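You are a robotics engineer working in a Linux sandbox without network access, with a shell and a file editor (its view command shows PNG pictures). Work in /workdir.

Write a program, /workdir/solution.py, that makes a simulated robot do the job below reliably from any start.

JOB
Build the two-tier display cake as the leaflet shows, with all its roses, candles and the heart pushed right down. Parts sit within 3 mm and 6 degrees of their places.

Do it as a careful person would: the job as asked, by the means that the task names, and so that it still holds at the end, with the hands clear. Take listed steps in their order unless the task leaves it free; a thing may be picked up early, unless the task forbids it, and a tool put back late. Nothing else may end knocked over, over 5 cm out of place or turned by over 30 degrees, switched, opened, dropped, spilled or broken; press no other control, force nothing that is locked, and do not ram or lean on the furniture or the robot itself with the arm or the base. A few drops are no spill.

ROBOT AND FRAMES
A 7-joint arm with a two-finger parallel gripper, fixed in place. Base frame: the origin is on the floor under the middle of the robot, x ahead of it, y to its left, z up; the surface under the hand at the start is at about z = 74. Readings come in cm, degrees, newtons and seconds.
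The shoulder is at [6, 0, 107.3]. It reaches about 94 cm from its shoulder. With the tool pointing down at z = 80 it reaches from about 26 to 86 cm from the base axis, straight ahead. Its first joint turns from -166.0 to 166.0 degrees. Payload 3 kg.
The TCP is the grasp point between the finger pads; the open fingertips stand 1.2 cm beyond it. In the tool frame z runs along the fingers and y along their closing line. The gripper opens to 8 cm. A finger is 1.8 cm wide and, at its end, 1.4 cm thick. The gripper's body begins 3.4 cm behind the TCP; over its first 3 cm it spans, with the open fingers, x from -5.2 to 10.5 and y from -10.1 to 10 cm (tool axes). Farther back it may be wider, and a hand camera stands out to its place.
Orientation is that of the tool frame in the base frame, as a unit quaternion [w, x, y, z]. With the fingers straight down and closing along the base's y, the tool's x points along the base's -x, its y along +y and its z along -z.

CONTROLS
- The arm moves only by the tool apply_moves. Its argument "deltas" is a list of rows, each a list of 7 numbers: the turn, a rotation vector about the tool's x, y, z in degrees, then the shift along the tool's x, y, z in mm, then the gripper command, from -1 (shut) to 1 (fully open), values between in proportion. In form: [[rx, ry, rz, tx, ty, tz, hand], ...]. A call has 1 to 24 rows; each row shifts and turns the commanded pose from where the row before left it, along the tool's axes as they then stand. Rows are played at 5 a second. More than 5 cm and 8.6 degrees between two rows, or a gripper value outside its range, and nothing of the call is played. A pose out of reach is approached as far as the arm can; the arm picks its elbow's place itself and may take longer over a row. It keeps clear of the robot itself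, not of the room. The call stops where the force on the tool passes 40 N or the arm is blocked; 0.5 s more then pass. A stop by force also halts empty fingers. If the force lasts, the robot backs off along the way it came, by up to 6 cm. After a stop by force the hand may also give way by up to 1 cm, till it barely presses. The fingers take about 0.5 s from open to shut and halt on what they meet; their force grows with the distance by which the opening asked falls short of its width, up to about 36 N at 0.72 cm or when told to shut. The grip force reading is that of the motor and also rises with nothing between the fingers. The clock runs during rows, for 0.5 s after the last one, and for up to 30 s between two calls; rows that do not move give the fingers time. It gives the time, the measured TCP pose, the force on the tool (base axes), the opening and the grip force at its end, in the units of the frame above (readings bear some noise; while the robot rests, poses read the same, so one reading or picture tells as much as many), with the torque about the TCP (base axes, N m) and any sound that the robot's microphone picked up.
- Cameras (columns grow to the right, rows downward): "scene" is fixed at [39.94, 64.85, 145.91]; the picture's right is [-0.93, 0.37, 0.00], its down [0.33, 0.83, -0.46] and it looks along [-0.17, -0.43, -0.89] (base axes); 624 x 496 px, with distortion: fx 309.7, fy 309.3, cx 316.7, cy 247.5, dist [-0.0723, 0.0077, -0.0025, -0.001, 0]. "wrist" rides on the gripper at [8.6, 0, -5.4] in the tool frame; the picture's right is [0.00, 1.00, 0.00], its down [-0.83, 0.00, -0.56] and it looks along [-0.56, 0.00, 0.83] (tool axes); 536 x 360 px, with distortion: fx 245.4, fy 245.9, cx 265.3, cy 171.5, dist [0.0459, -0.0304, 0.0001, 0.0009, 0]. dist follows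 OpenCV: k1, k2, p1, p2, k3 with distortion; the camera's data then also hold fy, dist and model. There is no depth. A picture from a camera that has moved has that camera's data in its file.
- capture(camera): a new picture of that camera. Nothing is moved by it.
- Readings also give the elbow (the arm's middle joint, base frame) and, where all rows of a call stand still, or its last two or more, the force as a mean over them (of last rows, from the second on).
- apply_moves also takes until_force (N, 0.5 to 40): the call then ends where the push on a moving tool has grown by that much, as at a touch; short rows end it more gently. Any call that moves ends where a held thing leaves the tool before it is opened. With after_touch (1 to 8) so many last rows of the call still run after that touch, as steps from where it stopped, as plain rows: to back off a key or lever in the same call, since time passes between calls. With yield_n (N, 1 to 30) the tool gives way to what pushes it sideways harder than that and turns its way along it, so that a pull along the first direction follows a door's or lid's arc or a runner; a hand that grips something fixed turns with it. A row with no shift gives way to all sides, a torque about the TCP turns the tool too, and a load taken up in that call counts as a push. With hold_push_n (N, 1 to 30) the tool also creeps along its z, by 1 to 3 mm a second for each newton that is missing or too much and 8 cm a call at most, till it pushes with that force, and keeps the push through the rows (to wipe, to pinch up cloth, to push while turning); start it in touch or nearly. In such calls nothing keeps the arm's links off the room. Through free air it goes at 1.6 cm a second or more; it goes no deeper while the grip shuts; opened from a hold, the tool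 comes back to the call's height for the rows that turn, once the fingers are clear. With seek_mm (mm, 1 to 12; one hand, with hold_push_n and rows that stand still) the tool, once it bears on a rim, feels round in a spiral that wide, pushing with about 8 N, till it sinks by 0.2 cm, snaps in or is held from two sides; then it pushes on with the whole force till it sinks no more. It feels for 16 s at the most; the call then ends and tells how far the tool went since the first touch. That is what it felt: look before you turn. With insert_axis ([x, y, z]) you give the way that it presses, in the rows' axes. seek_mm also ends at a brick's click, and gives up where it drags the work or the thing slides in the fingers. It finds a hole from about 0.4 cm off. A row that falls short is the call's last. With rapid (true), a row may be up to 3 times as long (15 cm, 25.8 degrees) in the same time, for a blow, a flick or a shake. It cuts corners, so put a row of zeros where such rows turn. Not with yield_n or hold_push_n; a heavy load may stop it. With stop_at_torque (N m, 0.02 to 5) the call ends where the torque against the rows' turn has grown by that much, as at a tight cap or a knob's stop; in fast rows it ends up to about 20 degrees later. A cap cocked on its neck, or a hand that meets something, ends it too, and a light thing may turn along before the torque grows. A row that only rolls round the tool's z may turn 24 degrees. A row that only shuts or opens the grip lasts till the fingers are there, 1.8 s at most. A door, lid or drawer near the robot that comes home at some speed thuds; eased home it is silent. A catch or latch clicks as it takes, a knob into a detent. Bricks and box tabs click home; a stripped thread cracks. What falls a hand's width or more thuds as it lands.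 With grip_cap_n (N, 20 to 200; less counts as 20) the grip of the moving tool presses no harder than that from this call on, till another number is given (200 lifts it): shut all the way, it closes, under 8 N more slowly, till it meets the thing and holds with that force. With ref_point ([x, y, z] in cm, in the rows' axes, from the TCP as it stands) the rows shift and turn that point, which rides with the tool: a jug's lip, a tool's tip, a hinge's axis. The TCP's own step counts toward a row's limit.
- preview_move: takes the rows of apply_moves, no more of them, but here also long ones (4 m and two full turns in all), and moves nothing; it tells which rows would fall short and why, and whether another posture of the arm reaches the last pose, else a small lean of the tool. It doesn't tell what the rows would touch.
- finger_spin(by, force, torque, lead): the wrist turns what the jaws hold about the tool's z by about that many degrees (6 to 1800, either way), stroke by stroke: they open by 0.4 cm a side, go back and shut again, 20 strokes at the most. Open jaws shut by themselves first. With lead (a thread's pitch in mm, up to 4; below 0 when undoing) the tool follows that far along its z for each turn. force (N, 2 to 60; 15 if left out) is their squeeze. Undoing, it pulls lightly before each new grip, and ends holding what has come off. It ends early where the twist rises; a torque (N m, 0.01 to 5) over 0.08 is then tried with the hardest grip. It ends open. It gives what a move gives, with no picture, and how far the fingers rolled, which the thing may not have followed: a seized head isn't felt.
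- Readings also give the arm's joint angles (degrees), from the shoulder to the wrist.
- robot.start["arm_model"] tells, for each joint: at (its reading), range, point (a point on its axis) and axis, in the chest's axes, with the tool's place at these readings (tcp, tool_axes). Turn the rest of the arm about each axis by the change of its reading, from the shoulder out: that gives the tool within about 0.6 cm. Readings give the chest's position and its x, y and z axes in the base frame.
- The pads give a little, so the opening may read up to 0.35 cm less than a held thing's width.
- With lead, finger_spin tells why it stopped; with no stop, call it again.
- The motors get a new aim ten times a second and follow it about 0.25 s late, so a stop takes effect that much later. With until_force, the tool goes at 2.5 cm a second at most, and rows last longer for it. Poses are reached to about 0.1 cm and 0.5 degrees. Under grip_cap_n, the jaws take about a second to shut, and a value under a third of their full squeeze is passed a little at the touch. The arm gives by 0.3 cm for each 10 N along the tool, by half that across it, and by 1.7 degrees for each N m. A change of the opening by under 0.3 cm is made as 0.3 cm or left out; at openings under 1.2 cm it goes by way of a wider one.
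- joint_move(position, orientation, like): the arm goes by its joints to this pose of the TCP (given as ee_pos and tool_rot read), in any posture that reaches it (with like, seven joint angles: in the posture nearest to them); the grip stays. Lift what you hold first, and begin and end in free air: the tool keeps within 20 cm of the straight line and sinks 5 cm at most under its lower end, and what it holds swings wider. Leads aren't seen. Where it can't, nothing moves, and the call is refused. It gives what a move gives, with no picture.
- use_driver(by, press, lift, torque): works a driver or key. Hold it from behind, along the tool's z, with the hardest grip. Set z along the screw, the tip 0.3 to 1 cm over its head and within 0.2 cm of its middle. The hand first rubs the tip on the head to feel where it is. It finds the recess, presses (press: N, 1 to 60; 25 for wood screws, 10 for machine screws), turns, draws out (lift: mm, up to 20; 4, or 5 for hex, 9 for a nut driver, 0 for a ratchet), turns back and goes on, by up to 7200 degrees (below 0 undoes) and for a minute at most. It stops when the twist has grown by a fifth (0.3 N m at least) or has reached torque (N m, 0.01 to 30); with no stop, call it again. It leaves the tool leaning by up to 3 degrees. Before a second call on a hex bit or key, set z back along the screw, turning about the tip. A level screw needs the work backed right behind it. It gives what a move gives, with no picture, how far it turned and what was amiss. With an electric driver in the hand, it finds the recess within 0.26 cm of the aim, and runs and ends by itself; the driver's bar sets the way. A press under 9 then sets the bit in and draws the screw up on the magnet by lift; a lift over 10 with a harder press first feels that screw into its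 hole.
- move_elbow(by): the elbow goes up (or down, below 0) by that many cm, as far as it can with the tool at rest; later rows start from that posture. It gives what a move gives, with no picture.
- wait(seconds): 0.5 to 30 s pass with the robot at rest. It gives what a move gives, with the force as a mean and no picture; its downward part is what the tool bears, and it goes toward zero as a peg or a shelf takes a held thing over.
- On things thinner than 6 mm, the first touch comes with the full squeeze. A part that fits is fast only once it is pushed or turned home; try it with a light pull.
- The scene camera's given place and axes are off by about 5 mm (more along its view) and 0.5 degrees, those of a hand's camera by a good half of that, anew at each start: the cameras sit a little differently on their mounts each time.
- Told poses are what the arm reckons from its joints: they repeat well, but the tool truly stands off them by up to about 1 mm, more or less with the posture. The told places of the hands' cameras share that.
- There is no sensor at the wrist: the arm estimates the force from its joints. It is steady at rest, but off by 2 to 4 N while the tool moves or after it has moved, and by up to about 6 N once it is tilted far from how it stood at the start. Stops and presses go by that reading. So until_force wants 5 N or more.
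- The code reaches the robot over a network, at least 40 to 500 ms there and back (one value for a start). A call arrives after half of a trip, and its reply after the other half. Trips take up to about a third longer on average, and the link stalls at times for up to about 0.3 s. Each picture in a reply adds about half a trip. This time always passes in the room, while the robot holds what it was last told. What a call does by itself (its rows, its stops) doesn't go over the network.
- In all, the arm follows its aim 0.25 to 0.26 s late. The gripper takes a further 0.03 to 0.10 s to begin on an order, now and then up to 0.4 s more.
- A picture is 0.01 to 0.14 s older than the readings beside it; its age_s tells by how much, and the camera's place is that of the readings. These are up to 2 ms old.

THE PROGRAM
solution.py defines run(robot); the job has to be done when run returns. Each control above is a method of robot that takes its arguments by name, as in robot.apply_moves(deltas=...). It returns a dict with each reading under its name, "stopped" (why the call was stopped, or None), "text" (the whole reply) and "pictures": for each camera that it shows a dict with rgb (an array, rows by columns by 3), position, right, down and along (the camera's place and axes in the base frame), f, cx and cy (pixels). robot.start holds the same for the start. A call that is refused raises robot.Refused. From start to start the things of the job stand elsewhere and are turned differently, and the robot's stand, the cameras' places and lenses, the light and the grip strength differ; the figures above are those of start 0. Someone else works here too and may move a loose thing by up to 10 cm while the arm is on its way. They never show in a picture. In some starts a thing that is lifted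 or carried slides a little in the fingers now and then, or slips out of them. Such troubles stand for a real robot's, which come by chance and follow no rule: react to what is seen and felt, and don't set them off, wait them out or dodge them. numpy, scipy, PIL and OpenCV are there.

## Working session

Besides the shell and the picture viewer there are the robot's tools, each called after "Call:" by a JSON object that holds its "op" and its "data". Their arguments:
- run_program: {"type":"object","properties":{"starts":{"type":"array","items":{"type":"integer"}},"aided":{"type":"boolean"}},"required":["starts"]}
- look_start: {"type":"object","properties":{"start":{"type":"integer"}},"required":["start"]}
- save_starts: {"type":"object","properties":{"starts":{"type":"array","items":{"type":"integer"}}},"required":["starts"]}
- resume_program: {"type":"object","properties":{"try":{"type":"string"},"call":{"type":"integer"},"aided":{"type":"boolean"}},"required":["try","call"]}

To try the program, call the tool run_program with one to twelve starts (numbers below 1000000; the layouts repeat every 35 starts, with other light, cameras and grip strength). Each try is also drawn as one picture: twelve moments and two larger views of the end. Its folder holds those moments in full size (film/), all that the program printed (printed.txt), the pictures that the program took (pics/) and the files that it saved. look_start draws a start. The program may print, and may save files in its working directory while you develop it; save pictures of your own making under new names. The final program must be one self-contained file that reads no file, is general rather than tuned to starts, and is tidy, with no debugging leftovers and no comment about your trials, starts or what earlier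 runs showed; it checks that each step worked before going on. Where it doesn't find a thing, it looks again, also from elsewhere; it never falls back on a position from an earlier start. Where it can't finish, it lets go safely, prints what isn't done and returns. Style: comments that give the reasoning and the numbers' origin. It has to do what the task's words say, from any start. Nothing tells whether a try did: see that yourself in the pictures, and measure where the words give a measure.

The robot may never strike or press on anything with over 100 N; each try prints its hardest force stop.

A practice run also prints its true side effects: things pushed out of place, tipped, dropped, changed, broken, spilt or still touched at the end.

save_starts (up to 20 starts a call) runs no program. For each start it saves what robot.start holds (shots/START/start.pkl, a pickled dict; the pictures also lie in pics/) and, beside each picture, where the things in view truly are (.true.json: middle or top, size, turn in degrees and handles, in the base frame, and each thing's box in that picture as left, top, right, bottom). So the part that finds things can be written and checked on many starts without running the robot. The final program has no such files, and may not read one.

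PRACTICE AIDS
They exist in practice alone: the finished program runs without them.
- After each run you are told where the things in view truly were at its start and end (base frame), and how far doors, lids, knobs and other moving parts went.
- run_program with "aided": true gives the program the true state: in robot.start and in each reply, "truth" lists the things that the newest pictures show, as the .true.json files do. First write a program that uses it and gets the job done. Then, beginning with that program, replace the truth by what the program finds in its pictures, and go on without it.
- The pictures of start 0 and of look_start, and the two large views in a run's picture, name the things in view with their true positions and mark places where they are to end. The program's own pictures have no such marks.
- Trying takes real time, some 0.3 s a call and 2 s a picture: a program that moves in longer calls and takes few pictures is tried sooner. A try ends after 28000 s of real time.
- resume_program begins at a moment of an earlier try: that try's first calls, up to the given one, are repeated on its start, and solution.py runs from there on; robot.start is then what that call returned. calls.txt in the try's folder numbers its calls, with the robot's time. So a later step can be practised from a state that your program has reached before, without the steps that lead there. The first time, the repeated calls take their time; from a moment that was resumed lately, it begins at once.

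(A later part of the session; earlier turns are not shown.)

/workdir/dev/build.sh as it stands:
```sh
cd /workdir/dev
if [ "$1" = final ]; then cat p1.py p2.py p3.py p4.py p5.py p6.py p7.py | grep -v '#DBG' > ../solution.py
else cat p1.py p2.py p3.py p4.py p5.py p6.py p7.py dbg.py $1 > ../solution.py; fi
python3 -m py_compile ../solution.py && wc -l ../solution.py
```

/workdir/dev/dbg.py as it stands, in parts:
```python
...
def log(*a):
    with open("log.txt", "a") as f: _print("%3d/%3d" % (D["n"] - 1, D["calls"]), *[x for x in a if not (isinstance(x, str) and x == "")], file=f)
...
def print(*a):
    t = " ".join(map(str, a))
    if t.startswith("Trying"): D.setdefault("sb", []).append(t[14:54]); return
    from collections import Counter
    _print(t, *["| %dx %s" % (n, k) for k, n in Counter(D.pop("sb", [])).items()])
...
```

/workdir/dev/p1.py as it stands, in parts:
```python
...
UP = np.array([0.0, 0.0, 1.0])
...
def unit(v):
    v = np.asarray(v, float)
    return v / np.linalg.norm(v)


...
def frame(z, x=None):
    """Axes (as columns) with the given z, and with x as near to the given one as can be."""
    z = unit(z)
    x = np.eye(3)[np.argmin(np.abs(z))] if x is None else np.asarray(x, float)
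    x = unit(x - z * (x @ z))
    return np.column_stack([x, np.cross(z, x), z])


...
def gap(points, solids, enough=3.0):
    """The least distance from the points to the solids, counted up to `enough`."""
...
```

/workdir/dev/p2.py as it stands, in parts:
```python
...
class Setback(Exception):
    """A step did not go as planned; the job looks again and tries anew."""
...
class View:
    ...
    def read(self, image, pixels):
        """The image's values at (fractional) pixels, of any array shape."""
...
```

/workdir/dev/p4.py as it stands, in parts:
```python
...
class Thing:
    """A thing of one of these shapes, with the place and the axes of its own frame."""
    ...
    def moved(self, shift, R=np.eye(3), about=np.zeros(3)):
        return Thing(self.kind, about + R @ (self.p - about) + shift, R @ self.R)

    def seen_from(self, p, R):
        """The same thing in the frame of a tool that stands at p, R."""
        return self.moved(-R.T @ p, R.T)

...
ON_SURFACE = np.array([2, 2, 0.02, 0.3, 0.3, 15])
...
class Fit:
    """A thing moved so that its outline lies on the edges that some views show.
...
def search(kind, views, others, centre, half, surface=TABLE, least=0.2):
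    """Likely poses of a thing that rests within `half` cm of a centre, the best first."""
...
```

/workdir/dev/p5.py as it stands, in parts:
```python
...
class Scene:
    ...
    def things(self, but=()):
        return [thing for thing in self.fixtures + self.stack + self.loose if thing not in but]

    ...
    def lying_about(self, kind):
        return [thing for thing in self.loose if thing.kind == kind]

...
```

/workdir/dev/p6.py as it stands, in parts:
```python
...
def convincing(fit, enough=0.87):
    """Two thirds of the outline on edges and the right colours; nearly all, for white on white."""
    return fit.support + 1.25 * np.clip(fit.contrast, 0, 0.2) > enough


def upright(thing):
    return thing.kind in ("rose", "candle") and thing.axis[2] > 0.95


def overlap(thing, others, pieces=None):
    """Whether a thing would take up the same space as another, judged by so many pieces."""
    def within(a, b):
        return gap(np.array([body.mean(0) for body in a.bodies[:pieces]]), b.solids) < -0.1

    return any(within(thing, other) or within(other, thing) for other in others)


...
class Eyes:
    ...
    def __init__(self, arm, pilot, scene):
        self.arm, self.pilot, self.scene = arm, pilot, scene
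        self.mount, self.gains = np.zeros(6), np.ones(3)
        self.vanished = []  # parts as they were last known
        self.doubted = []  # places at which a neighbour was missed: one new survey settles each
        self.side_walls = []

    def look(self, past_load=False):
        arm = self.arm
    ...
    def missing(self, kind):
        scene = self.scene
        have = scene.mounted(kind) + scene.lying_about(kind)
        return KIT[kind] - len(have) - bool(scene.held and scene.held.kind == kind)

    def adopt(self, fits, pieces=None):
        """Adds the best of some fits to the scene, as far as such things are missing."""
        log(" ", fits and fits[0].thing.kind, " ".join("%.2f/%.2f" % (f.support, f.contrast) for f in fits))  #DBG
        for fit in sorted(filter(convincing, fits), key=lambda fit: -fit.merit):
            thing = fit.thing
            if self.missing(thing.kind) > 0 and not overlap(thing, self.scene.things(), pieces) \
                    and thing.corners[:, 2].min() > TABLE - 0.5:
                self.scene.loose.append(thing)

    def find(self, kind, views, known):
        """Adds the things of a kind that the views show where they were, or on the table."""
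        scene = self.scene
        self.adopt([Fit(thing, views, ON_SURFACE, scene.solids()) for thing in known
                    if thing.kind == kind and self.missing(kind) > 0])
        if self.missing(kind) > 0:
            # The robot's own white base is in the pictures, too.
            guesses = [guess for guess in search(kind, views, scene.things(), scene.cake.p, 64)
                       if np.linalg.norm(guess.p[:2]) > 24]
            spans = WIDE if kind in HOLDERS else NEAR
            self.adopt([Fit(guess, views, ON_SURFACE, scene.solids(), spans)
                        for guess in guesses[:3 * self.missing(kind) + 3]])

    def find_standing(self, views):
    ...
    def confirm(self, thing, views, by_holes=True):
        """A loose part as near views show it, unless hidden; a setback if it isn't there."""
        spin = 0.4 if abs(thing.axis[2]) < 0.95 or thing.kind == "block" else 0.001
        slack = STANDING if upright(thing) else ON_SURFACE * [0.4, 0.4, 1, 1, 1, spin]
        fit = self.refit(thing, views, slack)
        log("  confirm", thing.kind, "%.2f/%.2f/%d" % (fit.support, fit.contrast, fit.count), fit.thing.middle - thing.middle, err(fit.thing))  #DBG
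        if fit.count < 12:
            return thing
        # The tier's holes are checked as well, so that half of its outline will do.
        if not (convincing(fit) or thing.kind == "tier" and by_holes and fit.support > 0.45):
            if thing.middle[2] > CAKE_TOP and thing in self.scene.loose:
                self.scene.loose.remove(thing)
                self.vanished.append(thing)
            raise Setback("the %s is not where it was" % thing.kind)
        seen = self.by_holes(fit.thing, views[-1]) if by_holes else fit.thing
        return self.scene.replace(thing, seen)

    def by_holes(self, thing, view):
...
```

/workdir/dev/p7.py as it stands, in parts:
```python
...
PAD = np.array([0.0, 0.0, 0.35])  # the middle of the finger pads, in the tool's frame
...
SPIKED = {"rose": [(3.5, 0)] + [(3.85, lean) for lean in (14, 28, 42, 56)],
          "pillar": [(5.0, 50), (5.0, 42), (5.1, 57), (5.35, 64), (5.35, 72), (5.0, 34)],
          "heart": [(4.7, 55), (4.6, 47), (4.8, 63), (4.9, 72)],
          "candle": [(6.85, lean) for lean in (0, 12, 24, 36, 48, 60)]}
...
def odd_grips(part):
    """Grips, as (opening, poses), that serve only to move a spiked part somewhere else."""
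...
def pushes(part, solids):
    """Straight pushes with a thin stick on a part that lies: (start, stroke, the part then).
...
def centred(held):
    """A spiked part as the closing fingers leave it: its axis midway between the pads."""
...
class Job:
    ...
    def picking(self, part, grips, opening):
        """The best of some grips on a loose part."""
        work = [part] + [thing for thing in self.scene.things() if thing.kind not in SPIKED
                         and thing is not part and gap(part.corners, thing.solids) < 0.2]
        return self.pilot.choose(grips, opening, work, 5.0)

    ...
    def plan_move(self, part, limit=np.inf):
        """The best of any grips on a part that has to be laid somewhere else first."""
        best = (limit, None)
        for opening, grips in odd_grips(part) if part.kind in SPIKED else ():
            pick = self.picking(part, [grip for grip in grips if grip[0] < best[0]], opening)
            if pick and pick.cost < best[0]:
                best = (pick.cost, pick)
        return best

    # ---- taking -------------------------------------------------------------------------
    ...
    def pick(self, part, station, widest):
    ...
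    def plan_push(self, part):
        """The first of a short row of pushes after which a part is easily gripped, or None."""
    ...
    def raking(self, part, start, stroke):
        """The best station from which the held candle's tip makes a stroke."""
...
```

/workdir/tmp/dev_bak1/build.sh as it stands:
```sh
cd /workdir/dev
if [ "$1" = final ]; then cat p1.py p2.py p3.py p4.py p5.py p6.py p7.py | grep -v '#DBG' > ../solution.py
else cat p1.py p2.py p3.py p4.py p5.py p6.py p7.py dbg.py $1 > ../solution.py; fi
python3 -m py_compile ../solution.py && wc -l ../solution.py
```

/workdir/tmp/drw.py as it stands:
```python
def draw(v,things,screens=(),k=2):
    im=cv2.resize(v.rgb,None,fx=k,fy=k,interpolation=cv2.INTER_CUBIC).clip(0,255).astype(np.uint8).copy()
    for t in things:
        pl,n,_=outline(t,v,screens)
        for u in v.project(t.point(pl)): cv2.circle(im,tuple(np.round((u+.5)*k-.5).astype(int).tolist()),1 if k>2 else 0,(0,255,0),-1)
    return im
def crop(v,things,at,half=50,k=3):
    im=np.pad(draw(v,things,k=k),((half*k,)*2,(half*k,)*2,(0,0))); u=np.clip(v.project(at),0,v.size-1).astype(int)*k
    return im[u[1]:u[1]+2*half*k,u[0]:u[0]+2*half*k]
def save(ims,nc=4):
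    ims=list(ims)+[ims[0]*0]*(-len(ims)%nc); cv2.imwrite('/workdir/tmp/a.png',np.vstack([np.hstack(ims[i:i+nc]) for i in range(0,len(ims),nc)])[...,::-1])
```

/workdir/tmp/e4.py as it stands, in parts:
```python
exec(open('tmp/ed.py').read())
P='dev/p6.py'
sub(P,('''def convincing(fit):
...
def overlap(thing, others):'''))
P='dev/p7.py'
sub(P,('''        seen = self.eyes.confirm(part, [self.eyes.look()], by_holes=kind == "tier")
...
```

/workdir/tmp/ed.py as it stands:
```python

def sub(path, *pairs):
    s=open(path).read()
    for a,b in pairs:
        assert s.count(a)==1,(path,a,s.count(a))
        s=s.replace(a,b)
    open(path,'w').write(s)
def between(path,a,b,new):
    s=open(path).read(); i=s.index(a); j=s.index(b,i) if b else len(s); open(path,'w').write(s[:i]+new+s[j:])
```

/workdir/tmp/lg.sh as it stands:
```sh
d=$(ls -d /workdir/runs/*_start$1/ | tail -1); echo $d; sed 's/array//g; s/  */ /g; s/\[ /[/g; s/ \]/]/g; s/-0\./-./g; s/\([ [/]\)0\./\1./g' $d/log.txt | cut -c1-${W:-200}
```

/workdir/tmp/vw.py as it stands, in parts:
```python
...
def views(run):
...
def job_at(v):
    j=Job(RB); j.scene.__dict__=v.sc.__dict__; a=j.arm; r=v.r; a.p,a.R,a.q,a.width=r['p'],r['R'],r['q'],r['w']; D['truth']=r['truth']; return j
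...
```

```bash
cd /workdir; cat > tmp/st1.py <<'E'
import glob,re,numpy as np
for f in sorted(glob.glob('runs/0[3-9]*/log.txt')):
    for l in open(f):
        m=re.search(r'in hand kept ([\d.]+) wide ([\d.]+) px ([\d.]+).*was e\[([^\]]*)\] (\S+).*fit e\[([^\]]*)\] (\S+)',l)
        if m:
            k,w,px=map(float,m.groups()[:3])
            if w<=max(.8,k+.2) and k<0.62:
                a=np.array(m[4].split(),float); b=np.array(m[6].split(),float)
                print(f[5:-8],l[:8],k,w,px,'was %.2f'%np.linalg.norm(a),m[5],'fit %.2f'%np.linalg.norm(b),m[7])
E
python3 tmp/st1.py | tail -70; bash tmp/lg.sh 106 | sed -n '/ 44\//,/ 49\/28/p' | cut -c1-190 | head -20
```

```text
030_start14  38/132  0.43 0.75 0.8 was 0.03 t0/1 fit 0.06 t1/1
034_start14  54/276  0.51 0.47 9.3 was 0.21 t0/0 fit 0.39 t4/0
034_start14  60/306  0.35 0.41 3.1 was 0.37 t0/3 fit 0.30 t1/3
034_start9  39/186  0.32 0.54 26.6 was 0.22 t0/6 fit 0.63 t6/6
035_start10  59/296  0.24 0.44 11.5 was 0.96 t0/7 fit 1.39 t2/7
035_start3  28/125  0.56 0.69 4.6 was 0.12 t0/2 fit 0.15 t1/2
035_start4  55/297  0.59 0.72 15.5 was 0.06 t0/0 fit 1.41 t2/0
035_start4  65/365  0.57 0.72 2.9 was 0.06 t0/1 fit 0.36 t1/1
035_start7  23/ 93  0.57 0.8 1.8 was 0.13 t0/1 fit 0.25 t1/1
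038_start7  79/348  0.39 0.78 10.9 was 0.24 t0/0 fit 0.14 t0/0
038_start7 110/456  0.53 0.57 4.3 was 0.16 t16/16 fit 0.17 t16/16
040_start18  39/185  0.45 0.78 17.6 was 0.06 t0/0 fit 1.43 t2/0
043_start70  48/249  0.49 0.68 21.2 was 0.04 t0/0 fit 0.91 t9/0
047_start3  43/216  0.51 0.66 6.7 was 0.10 t0/0 fit 0.25 t3/0
048_start3  43/217  0.6 0.69 7.0 was 0.13 t0/0 fit 0.16 t3/0
050_start82  42/184  0.6 0.67 5.4 was 0.08 t0/1 fit 0.11 t3/1
053_start79  54/286  0.47 0.8 11.2 was 0.13 t0/0 fit 0.25 t6/0
053_start88  44/194  0.47 0.7 19.8 was 0.07 t0/1 fit 1.01 t8/1
062_start101  76/443  0.51 0.77 45.9 was 1.63 t0/0 fit 0.08 t0/0
062_start102  43/224  0.39 0.8 11.0 was 0.07 t0/0 fit 0.13 t6/0
062_start106  48/258  0.13 0.52 12.5 was 0.84 t1/9 fit 0.61 t2/9
062_start106  51/335  0.07 0.74 28.9 was 0.75 t0/10 fit 0.10 t9/10
062_start97  50/272  0.21 0.79 23.9 was 0.17 t0/0 fit 1.53 t7/0
 44/228 pillar .99/.70 .99/.70 .99/.70 .99/.70 .99/.70
 44/228 hunt pillar [40.34 -14.3 75.13] missing 0 [(([40.12, -13.3 , 75.09]), 'e[.07 -.11 -.01] t90/90 y-.5')]
 44/228 fetch pillar [50. 2.52]
 45/230 ends ['0.67', '0.19']
 45/230 confirm pillar 1.00/.62/132 [. . -.] e[.08 -.08 -.01] t90/90 y-.5
 45/230 pick cost 1.1 lean 72 tilt 18 camz -.32
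 45/235 swing ends off by 6
 46/237 confirm pillar .99/.55/139 [-.01 .07 -.] e[.07 -.01 -.01] t90/90 y-.5
 46/242 grip w 1.60 [-.02 .04 .] [-1.61 1.64 .97]
 46/245 deep swing True
 46/246 deep swing True
 46/247 deep swing True
 46/248 deep swing True
 47/253 cake 1.00/.64/134 [-.02 .02 -.]
 47/253 stack 5 [-.01 .01] turn -.12 res .05
 48/258 in hand kept .13 wide .52 px 12.5 tip [-.01 -.05 .1] ang 2.0 | was e[-.25 -. -.8] t1/9 fit e[-.22 -. -.57] t2/9
 48/258 place cost .3
 48/263 lowered [. .] True first 2.39 high 2.39 [-1. -3.1 2.1] w 1.57
 49/265 felt .00: .66 tip [-.03 -.2 -.07] | was e[-.29 .03 -.77] t0/9 fit e[-.25 -.04 -.6] t4/9
 49/270 lowered [. .] True first 2.39 high 2.39 [-1.4 -2.3 .] w 1.57
```

```bash
cd /workdir; bash tmp/lg.sh 106 | sed -n '/ 66\/470 surv/,/fetch plate/p' | cut -c1-170 | head -40;  python3 tmp/vw.py 062_start106 "[48,49,51,63]" 1 2
```

```text
 66/470 survey missing {} [('tier', -17, 11, 3), ('plate', -36, 7, 4), ('block', 26, 1, 1), ('candle', 24, 8, 5), ('candle', 29, 5, 5), ('candle', 31, -2, 5), ('candle', 
 66/470 fetch pillar [13.59]
 67/472 ends ['0.65', '0.22']
 67/472 confirm pillar .97/.64/134 [-. . -.] e[.03 -.03 .01] t90/90 y-.5
 67/472 push plan 1 50 [3.04 14.84 1.11]
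 68/474 confirm candle .90/.52/48 [.01 .11 -.] e[.06 .03 .03] t1/0
 68/474 pick cost .0 lean 1 tilt 0 camz -.00
 69/478 confirm candle 1.00/.72/89 [.01 -.04 .01] e[.07 -. .04] t0/0
 69/483 grip w 1.04 [.07 .03 -.02] [-1.56 .25 -.6]
 69/485 push plan 1 53 [3.04 14.94 1.11]
 71/490 in hand kept .99 wide .99 px 2.5 tip [.02 .08 .05] ang .1 | was e[.01 -.11 -.06] t0/0 fit e[.03 -.03 -.01] t0/0
 71/490 confirm pillar .93/.62/168 [-.07 .02 -.] e[.05 -.03 .01] t90/90 y-.7
 74/500 pillar .99/.58 .99/.58 .98/.58 .97/.58 .70/.46
 74/500 hunt pillar [78.57 -10.99 75.11] missing 0 [(([78.33, -10.95, 75.03]), 'e[.05 -.09 -.07] t89/90 y0.0')]
 74/500 raked 2.5 cm (([-.24, .05, -.08]), 2, ([3. , 14.7 , 1.03]))
 75/504 confirm block 1.00/.79/132 [.02 .02 .] -
 76/511 in hand kept .95 wide .95 px 1.4 tip [-.01 .05 .02] ang .1 | was e[.01 -.07 -.01] t0/0 fit e[.01 -.02 .01] t0/0
 76/511 place cost .0
 76/518 lowered [-. .] True first .02 high .02 [-.9 -1.1 .6] w 1.04
 77/521 confirm candle .93/.64/87 [.01 -.02 .] e[-.01 .01 .03] t0/0
 77/521 fetch pillar [12.13]
 78/523 ends ['0.62', '0.24']
 78/523 confirm pillar .96/.62/132 [-. . -.] e[.08 -.1 -.07] t89/90 y0.1
 78/523 re-lay inf 3.1
 78/523 pick cost 3.1 lean 89 tilt 18 camz .31
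 79/529 confirm pillar 1.00/.57/169 [.02 -. .] e[.1 -.1 -.07] t89/90 y0.7
 79/534 grip w 4.90 [.08 -.06 .07] [-1.32 .99 -.72]
 79/546 set down [6.17 -23.18 1.12] tilt 89 cost 4.9
 82/557 pillar .92/.57 .92/.57 .92/.57 .92/.57 .92/.57
 82/557 hunt pillar [40.45 -14.15 75.12] missing 0 [(([40.48, -14.19, 75.07]), 'e[.02 -.11 -.03] t91/90 y-.3')]
 82/557 fetch pillar [2.85]
 83/559 ends ['0.64', '0.22']
 83/559 confirm pillar .99/.61/134 [. . -.] e[.05 -.06 -.03] t91/90 y-.4
 83/559 pick cost 1.2 lean 72 tilt 19 camz -.32
 83/564 swing ends off by 14
 84/566 confirm pillar .99/.51/143 [. .03 -.] e[.05 -.03 -.03] t90/90 y-.4
 84/571 grip w 1.58 [.01 -.02 -.06] [.09 .72 .28]
 85/579 cake 1.00/.65/133 [-.06 -.04 -.]
 85/579 stack 4 [-.04 -.04] turn -.08 res .04
 86/585 in hand kept .87 wide .87 px .9 tip [-.01 -.05 -.01] ang .5 | was e[-.07 .02 .09] t0/0 fit e[-.08 .01 .07] t0/0
```

View /workdir/tmp/a.png

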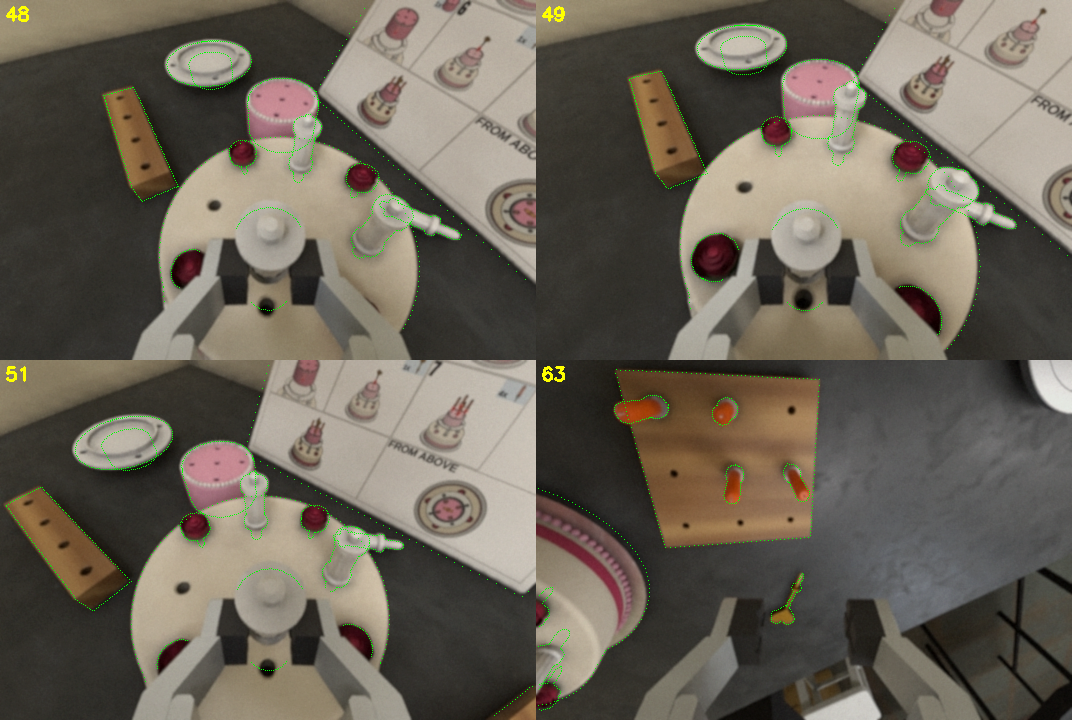

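```bash
cd /workdir; cp -r dev tmp/dev_bak_0240; cat > tmp/e1.py <<'E'
exec(open('tmp/ed.py').read())
sub('dev/p6.py',
('''        self.side_walls = []

    def look(''','''        self.refuted = []  # places at which a close look did not find the part that was expected
        self.side_walls = []

    def look('''),
('''        for fit in sorted(filter(convincing, fits), key=lambda fit: -fit.merit):
            thing = fit.thing
            if self.missing(thing.kind) > 0 and not overlap(thing, self.scene.things(), pieces) \\
''','''        for fit in sorted(filter(self.credible, fits), key=lambda fit: -fit.merit):
            thing = fit.thing
            if self.missing(thing.kind) > 0 and not overlap(thing, self.scene.things(), pieces) \\
'''),
('''    def adopt(self, fits, pieces=None):
''','''    def credible(self, fit):
        """A light rim can pass for a part: where a close look said no, more proof is wanted."""
        doubts = sum(dist(fit.thing.middle, place) < 4 for place in self.refuted)
        return convincing(fit, 0.87 + 0.08 * min(doubts, 2))

    def adopt(self, fits, pieces=None):
'''),
('''        self.adopt([Fit(thing, views, ON_SURFACE, scene.solids()) for thing in known
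                    if thing.kind == kind and self.missing(kind) > 0])
        if self.missing(kind) > 0:
''','''        fits = [Fit(thing, views, ON_SURFACE, scene.solids()) for thing in known
                if thing.kind == kind and self.missing(kind) > 0]
        # What shows only weakly in its old place has to compete with the finds of a new search.
        self.adopt([fit for fit in fits if fit.support > 0.8])
        if self.missing(kind) > 0:
'''),
('''            self.adopt([Fit(guess, views, ON_SURFACE, scene.solids(), spans)
                        for guess in guesses[:3 * self.missing(kind) + 3]])
''','''            self.adopt(fits + [Fit(guess, views, ON_SURFACE, scene.solids(), spans)
                               for guess in guesses[:3 * self.missing(kind) + 3]])
'''),
('''                self.vanished.append(thing)
            raise Setback("the %s is not where it was" % thing.kind)
''','''                self.vanished.append(thing)
            elif thing.kind in SPIKED and not upright(thing):
                self.refuted.append(thing.middle)
            raise Setback("the %s is not where it was" % thing.kind)
'''))
sub('dev/p7.py',
('''            if pick and pick.cost < best[0]:
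                best = (pick.cost, pick)
        return best
''','''            cost = pick and pick.cost + 2 * self.shove(part, pick)
            if pick and cost < best[0]:
                best = (cost, pick)
        return best

    def shove(self, part, station):
        """How deep a part that is gripped askew would swing into its neighbours."""
        swung = centred(part.seen_from(station.p, station.R)).moved(station.p, station.R)
        solids = self.scene.solids([part])
        return max(0, min(gap(part.corners, solids), 0) - gap(swung.corners, solids))
'''))
E
python3 tmp/e1.py; grep -n "def gap" -A22 dev/p1.py; grep -n "^SPIKED" dev/*.py; grep -n "def solids" -A10 dev/p5.py
```

```text
301:def gap(points, solids, enough=3.0):
302-    """The least distance from the points to the solids, counted up to `enough`."""
303-    middle = (points.min(0) + points.max(0)) / 2
304-    spread = np.sqrt(((points - middle) ** 2).sum(1).max())
305-    least = enough
306-    for solid in solids:
307-        if (dist(solid.centre, middle) - solid.size - spread < least
308-                and solid.distance(middle) - spread < least):
309-            least = min(least, solid.distance(points).min())
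310-    return least
311-
312-
313-def arm_gap(joints, solids):
314-    centres, radii = arm_balls(joints)
315-    return min([(centres[:, 2] - radii).min() - TABLE]
316-               + [(solid.distance(centres) - radii).min() for solid in solids])
dev/p7.py:21:SPIKED = {"rose": [(3.5, 0)] + [(3.85, lean) for lean in (14, 28, 42, 56)],
21:    def solids(self, but=()):
22-        return self.walls + [solid for thing in self.things(but) for solid in thing.solids]
23-
24-    def mounted(self, kind):
25-        return [thing for thing in self.stack if thing.kind == kind]
26-
27-    def lying_about(self, kind):
28-        return [thing for thing in self.loose if thing.kind == kind]
29-
30-    def nearest(self, like):
31-        """The loose thing of the same kind that lies nearest to another, or None."""
```

```bash
cd /workdir; bash dev/build.sh; cat > tmp/q8.py <<'E'
import sys; sys.argv=['x']
src=open('tmp/vw.py').read().split("if __name__")[0]; exec(src)
import time
V=views('062_start99'); v=V[52]; j=job_at(v); v=V[51]; j.arm.p,j.arm.R,j.arm.q=v.r['p'],v.r['R'],v.r['q']
part=j.scene.lying_about('pillar')[0]
t=time.time(); c,pk=j.plan_move(part); print(c,pk.cost,pk.opening,j.shove(part,pk),time.time()-t)
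for opening,grips in odd_grips(part):
    pk=j.picking(part,grips,opening)
    if pk: print('%.1f cost %.1f shove %.1f'%(opening,pk.cost,j.shove(part,pk)), np.round(part.seen_from(pk.p,pk.R).axis,2))
j.scene.held = Thing("candle", PAD + UP * SPIKED["candle"][0][0], frame(-UP))
print(j.plan_push(part))
print([ (round(np.linalg.norm(s),1), np.round(unit(s)@part.axis,1)) for a,s,o in pushes(part,j.scene.solids([part]))])
E
OMP_NUM_THREADS=1 python3 tmp/q8.py
```

```text
2751 ../solution.py
8.247471702072886 5.279247187538004 6.325483399593904 1.484112257267441 1.4989948272705078
6.3 cost 5.3 shove 1.5 [-0.69 -0.71  0.15]
None
[(np.float64(2.5), np.float64(1.0)), (np.float64(2.5), np.float64(-1.0)), (np.float64(4.0), np.float64(-1.0)), (np.float64(6.0), np.float64(-1.0)), (np.float64(8.0), np.float64(-1.0))]
```

```bash
cd /workdir; cat >> tmp/q8.py <<'E'
held=j.scene.held; j.scene.loose.remove(part)
for a,s,o in pushes(part,j.scene.solids([part])):
    j.scene.held=held; st=j.raking(part,a,s); 
    print(round(np.linalg.norm(s),1), st and st.cost, j.plan_move(o)[0])
E
OMP_NUM_THREADS=1 python3 tmp/q8.py | tail -5; bash tmp/lg.sh 99 | grep 'survey missing' | head -1; W=600 bash tmp/lg.sh 99 | grep 'survey missing' | head -1 | cut -c200-
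```

```text
2.5 None 8.86209204688955
2.5 None inf
4.0 None inf
6.0 None 5.000700620176741
8.0 None 2.257656995715895
 9/ 21 survey missing {} [('tier', -17, 12, 3), ('plate', -30, 6, 4), ('block', 23, 2, 2), ('candle', 19, 8, 5), ('candle', 24, 7, 5), ('candle', 28, 1, 5), ('candle', 23, 2, 5), ('rose', 22, -3, 3), 
 ('rose', 18, 3, 3), ('rose', 27, -4, 3), ('rose', 17, -2, 3), ('bar', -25, -9, 2), ('riser', -30, 6, 1), ('pillar', -18, 1, 1), ('pillar', -18, -20, 1), ('pillar', -28, -18, 1), ('pillar', -18, -5, 1), ('heart', 27, -22, 1)]
```

Call:
{"op": "run_program", "data": {"starts": [99], "aided": true}}

```text
start 99: the program ran to its end; ended at 1116 s after 614 calls; force stops 0; side effects: none; picture: runs/063_start99/film.png
truly, at the start (base frame, cm): cake pillar middle [40.8, 29.6, 75.1], turned -98.0 degrees; sugar rose middle [56.5, -14.9, 76.7], turned -101.0 degrees; cake pillar middle [38.9, 20.1, 75.1], turned 164.0 degrees; sugar rose middle [55.5, -20.0, 76.7], turned -101.0 degrees; cake pillar middle [59.2, 20.1, 75.1], turned 10.0 degrees; sugar rose middle [54.5, -25.1, 76.7], turned -101.0 degrees; cake pillar middle [53.4, 19.8, 75.1], turned 0.0 degrees; sugar rose middle [61.6, -15.9, 76.7], turned -101.0 degrees; separator plate middle [64.3, 32.1, 77.6], turned -87.0 degrees; top tier middle [70.3, 18.8, 76.7], turned -90.0 degrees; heart topper middle [36.6, -24.8, 74.6], turned -102.0 degrees; cake candle middle [60.6, -21.0, 78.9], turned -101.0 degrees; cake candle middle [59.6, -26.1, 78.9], turned -101.0 degrees; cake candle middle [66.7, -16.9, 78.9], turned -101.0 degrees; cake candle middle [65.7, -22.0, 78.9], turned -101.0 degrees; display cake middle [58.6, 2.0, 78.1], turned -90.0 degrees
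truly, at the end (base frame, cm): cake pillar middle [63.0, -2.4, 83.9], turned -135.0 degrees; sugar rose middle [58.6, -5.8, 81.9], turned -47.0 degrees; sugar rose middle [50.8, 2.0, 81.9], turned -111.0 degrees; cake pillar middle [54.2, -2.3, 83.9], turned 157.0 degrees; cake pillar middle [54.2, 6.4, 83.9], turned 17.0 degrees; separator plate middle [58.6, 1.9, 87.8], turned -180.0 degrees; top tier middle [58.7, 2.0, 90.3], turned 180.0 degrees; heart topper middle [58.6, 2.0, 95.5], turned -89.0 degrees; cake candle middle [61.0, -0.4, 95.0], turned -113.0 degrees; cake candle middle [56.3, -0.4, 95.0], turned 128.0 degrees; cake candle middle [56.3, 4.4, 95.0], turned 109.0 degrees; cake candle middle [61.1, 4.4, 95.0], turned 167.0 degrees; display cake middle [58.6, 2.0, 78.1], turned -90.0 degrees; pillar block middle [47.9, 26.8, 75.5], turned -98.0 degrees; decoration block middle [60.6, -21.0, 75.5], turned -101.0 degrees
The cake is built. | 1x the bar has been moved.
VERDICT ro2 0.03 t0 | pi3 0.07 t0 | pl1 0.11 t0 y0 | ti1 0.11 t0 y0 | he1 0.01 t0 y1 | ca4 0.10 t0
```

```bash
cd /workdir; bash tmp/lg.sh 99 | grep -E 'SETBACK|fetch|re-lay|raked|set down|make room|push plan|neighbour|pick cost|grip w|SLIP' | cut -c1-120 | sed -n 13,70p
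```

```text
 29/136 fetch pillar [50. 1.41 .78 50.]
 30/138 pick cost .8 lean 50 tilt 40 camz .64
 31/146 grip w 1.58 [.01 .02 .02] [-.93 -2.23 1.13]
 34/166 fetch pillar [50. 1.97 50.]
 35/171 pick cost .7 lean 72 tilt 18 camz -.31
 36/181 grip w 1.59 [.08 -.04 .05] [1.27 -1.52 1.72]
 39/201 fetch pillar [12.47 17.29]
 40/205 re-lay inf 3.5
 40/205 pick cost 3.5 lean 95 tilt 6 camz -.10
 41/215 grip w 1.56 [-. -. .05] [.02 .8 .88]
 41/225 set down [16.98 -16.91 1.27] tilt 88 cost 5.7
 44/235 fetch pillar [50. 2.62]
 45/237 pick cost 1.0 lean 72 tilt 18 camz -.31
 46/249 grip w 1.58 [.04 .05 -.03] [.36 -.19 .89]
 49/269 fetch pillar [17.27]
 50/274 make room []
 50/274 re-lay inf 8.3
 50/274 pick cost 5.3 lean 94 tilt 6 camz -.10
 51/282 grip w 2.07 [.01 -.03 -.] [.73 -.45 1.33]
 51/293 set down [16.96 -16.95 1.09] tilt 89 cost 5.8
 54/303 fetch pillar [2.79]
 55/305 pick cost 1.2 lean 72 tilt 18 camz -.32
 56/317 grip w 1.58 [-.04 -.02 -.07] [.15 -.58 2.03]
 59/343 fetch plate [.03]
 60/346 neighbour bar .27/.08/122 -
 60/346 SETBACK the bar has been moved
 63/354 fetch plate [.04]
 65/359 pick cost .0 lean 25 tilt 25 camz .00
 66/369 grip w 2.49 [.04 -. .01] [-.39 .76 .44]
 69/385 fetch tier [.22]
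 71/389 pick cost .2 lean 48 tilt 48 camz .65
 72/399 grip w 4.83 [.1 .02 -.09] [-.07 -2.93 5.16]
 75/415 fetch heart [2.19]
 76/419 pick cost 1.9 lean 47 tilt 46 camz .71
 77/430 grip w .44 [-.06 -. .01] [-.7 -.14 .26]
 81/454 fetch candle [.11 .11 .11 .11]
 82/458 pick cost .0 lean 0 tilt 0 camz -.00
 83/467 grip w 1.04 [.01 -.01 .02] [.22 -.97 .]
 86/486 fetch candle [.14 .11 .14]
 87/489 pick cost .0 lean 0 tilt 0 camz .01
 88/498 grip w 1.04 [-.04 .02 -.] [.92 .8 .69]
 91/518 fetch candle [.31 .3]
 92/522 pick cost .0 lean 12 tilt 12 camz -.20
 93/530 grip w 1.04 [.01 -.02 -.05] [1.05 -.12 1.62]
 96/552 fetch candle [.14]
 97/556 pick cost .0 lean 12 tilt 12 camz -.21
 98/565 grip w 1.04 [.03 .03 .03] [.44 .67 -1.13]
```

```bash
cd /workdir; bash dev/build.sh final; awk 'length>100' solution.py | wc -l; grep -n -i -E 'log\(|DBG|debug|truth|start [0-9]|trial|earlier run|open\(|pickle' solution.py | head; python3 -m pyflakes solution.py 2>&1 | head; cp solution.py tmp/final_v2.py; sed -n 1,60p solution.py
```

```text
2644 ../solution.py
0
433:    red, green, blue = np.moveaxis(np.log(cv2.GaussianBlur(rgb, (0, 0), 0.6) + 4), -1, 0)
438:        "white": (ramp(green, np.log(55), np.log(200)) * ramp(np.abs(warm), 0.24, 0.14)
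1130:    def in_the_open(self, p, R, margin=2.5):
1149:        if self.in_the_open(p, R):
1161:                if self.in_the_open(there, R):
1171:            if not self.in_the_open(*forward(q), margin) or arm_gap(q, solids) < 1.5:
1184:        if apart(p, arm.p) > 12 and not self.in_the_open(*poses[count // 2]):
2583:        if not self.pilot.in_the_open(arm.p, arm.R):
python3.13: No module named pyflakes
"""Builds the two-tier display cake in the leaflet's order.

That is: four roses and four pillars into the cake, the plate onto the pillars, the top tier
into the plate's ring, then the heart and four candles into the tier.

The hand camera is first calibrated on the cake's holes. All things are found by fitting the
outlines of simple models to the edges in its pictures, and the same models tell where the hand
has room. Each part is looked at closely, taken with a grip that can also put it in place,
looked at in the fingers, lowered by touch, and looked at again in its place. A part that lies
awkwardly is laid down anew first, or raked out of its corner. After a setback the hand backs
off, looks again and goes on.

Lengths are in cm and angles in degrees, in the base frame unless said otherwise. A pose is a
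place `p` with axes `R` (as columns).
"""

import heapq
from collections import namedtuple
from copy import copy
from functools import cached_property
from itertools import product
from math import dist

import cv2
import numpy as np
from scipy import ndimage
from scipy.optimize import least_squares
from scipy.spatial.transform import Rotation

UP = np.array([0.0, 0.0, 1.0])
TABLE = 74.0


# --------------------------------------------------------------------------------------
# Vectors and turns
# --------------------------------------------------------------------------------------

def unit(v):
    v = np.asarray(v, float)
    return v / np.linalg.norm(v)


def level(v):
    """The part of v that lies in the table's plane."""
    return np.array([v[0], v[1], 0.0])


def apart(a, b):
    """The distance of two places as seen from above."""
    return dist(a[:2], b[:2])


def at_height(p, z):
    return np.array([p[0], p[1], z])


def heading(degrees):
    a = np.radians(degrees)
    return np.array([np.cos(a), np.sin(a), 0.0])
```

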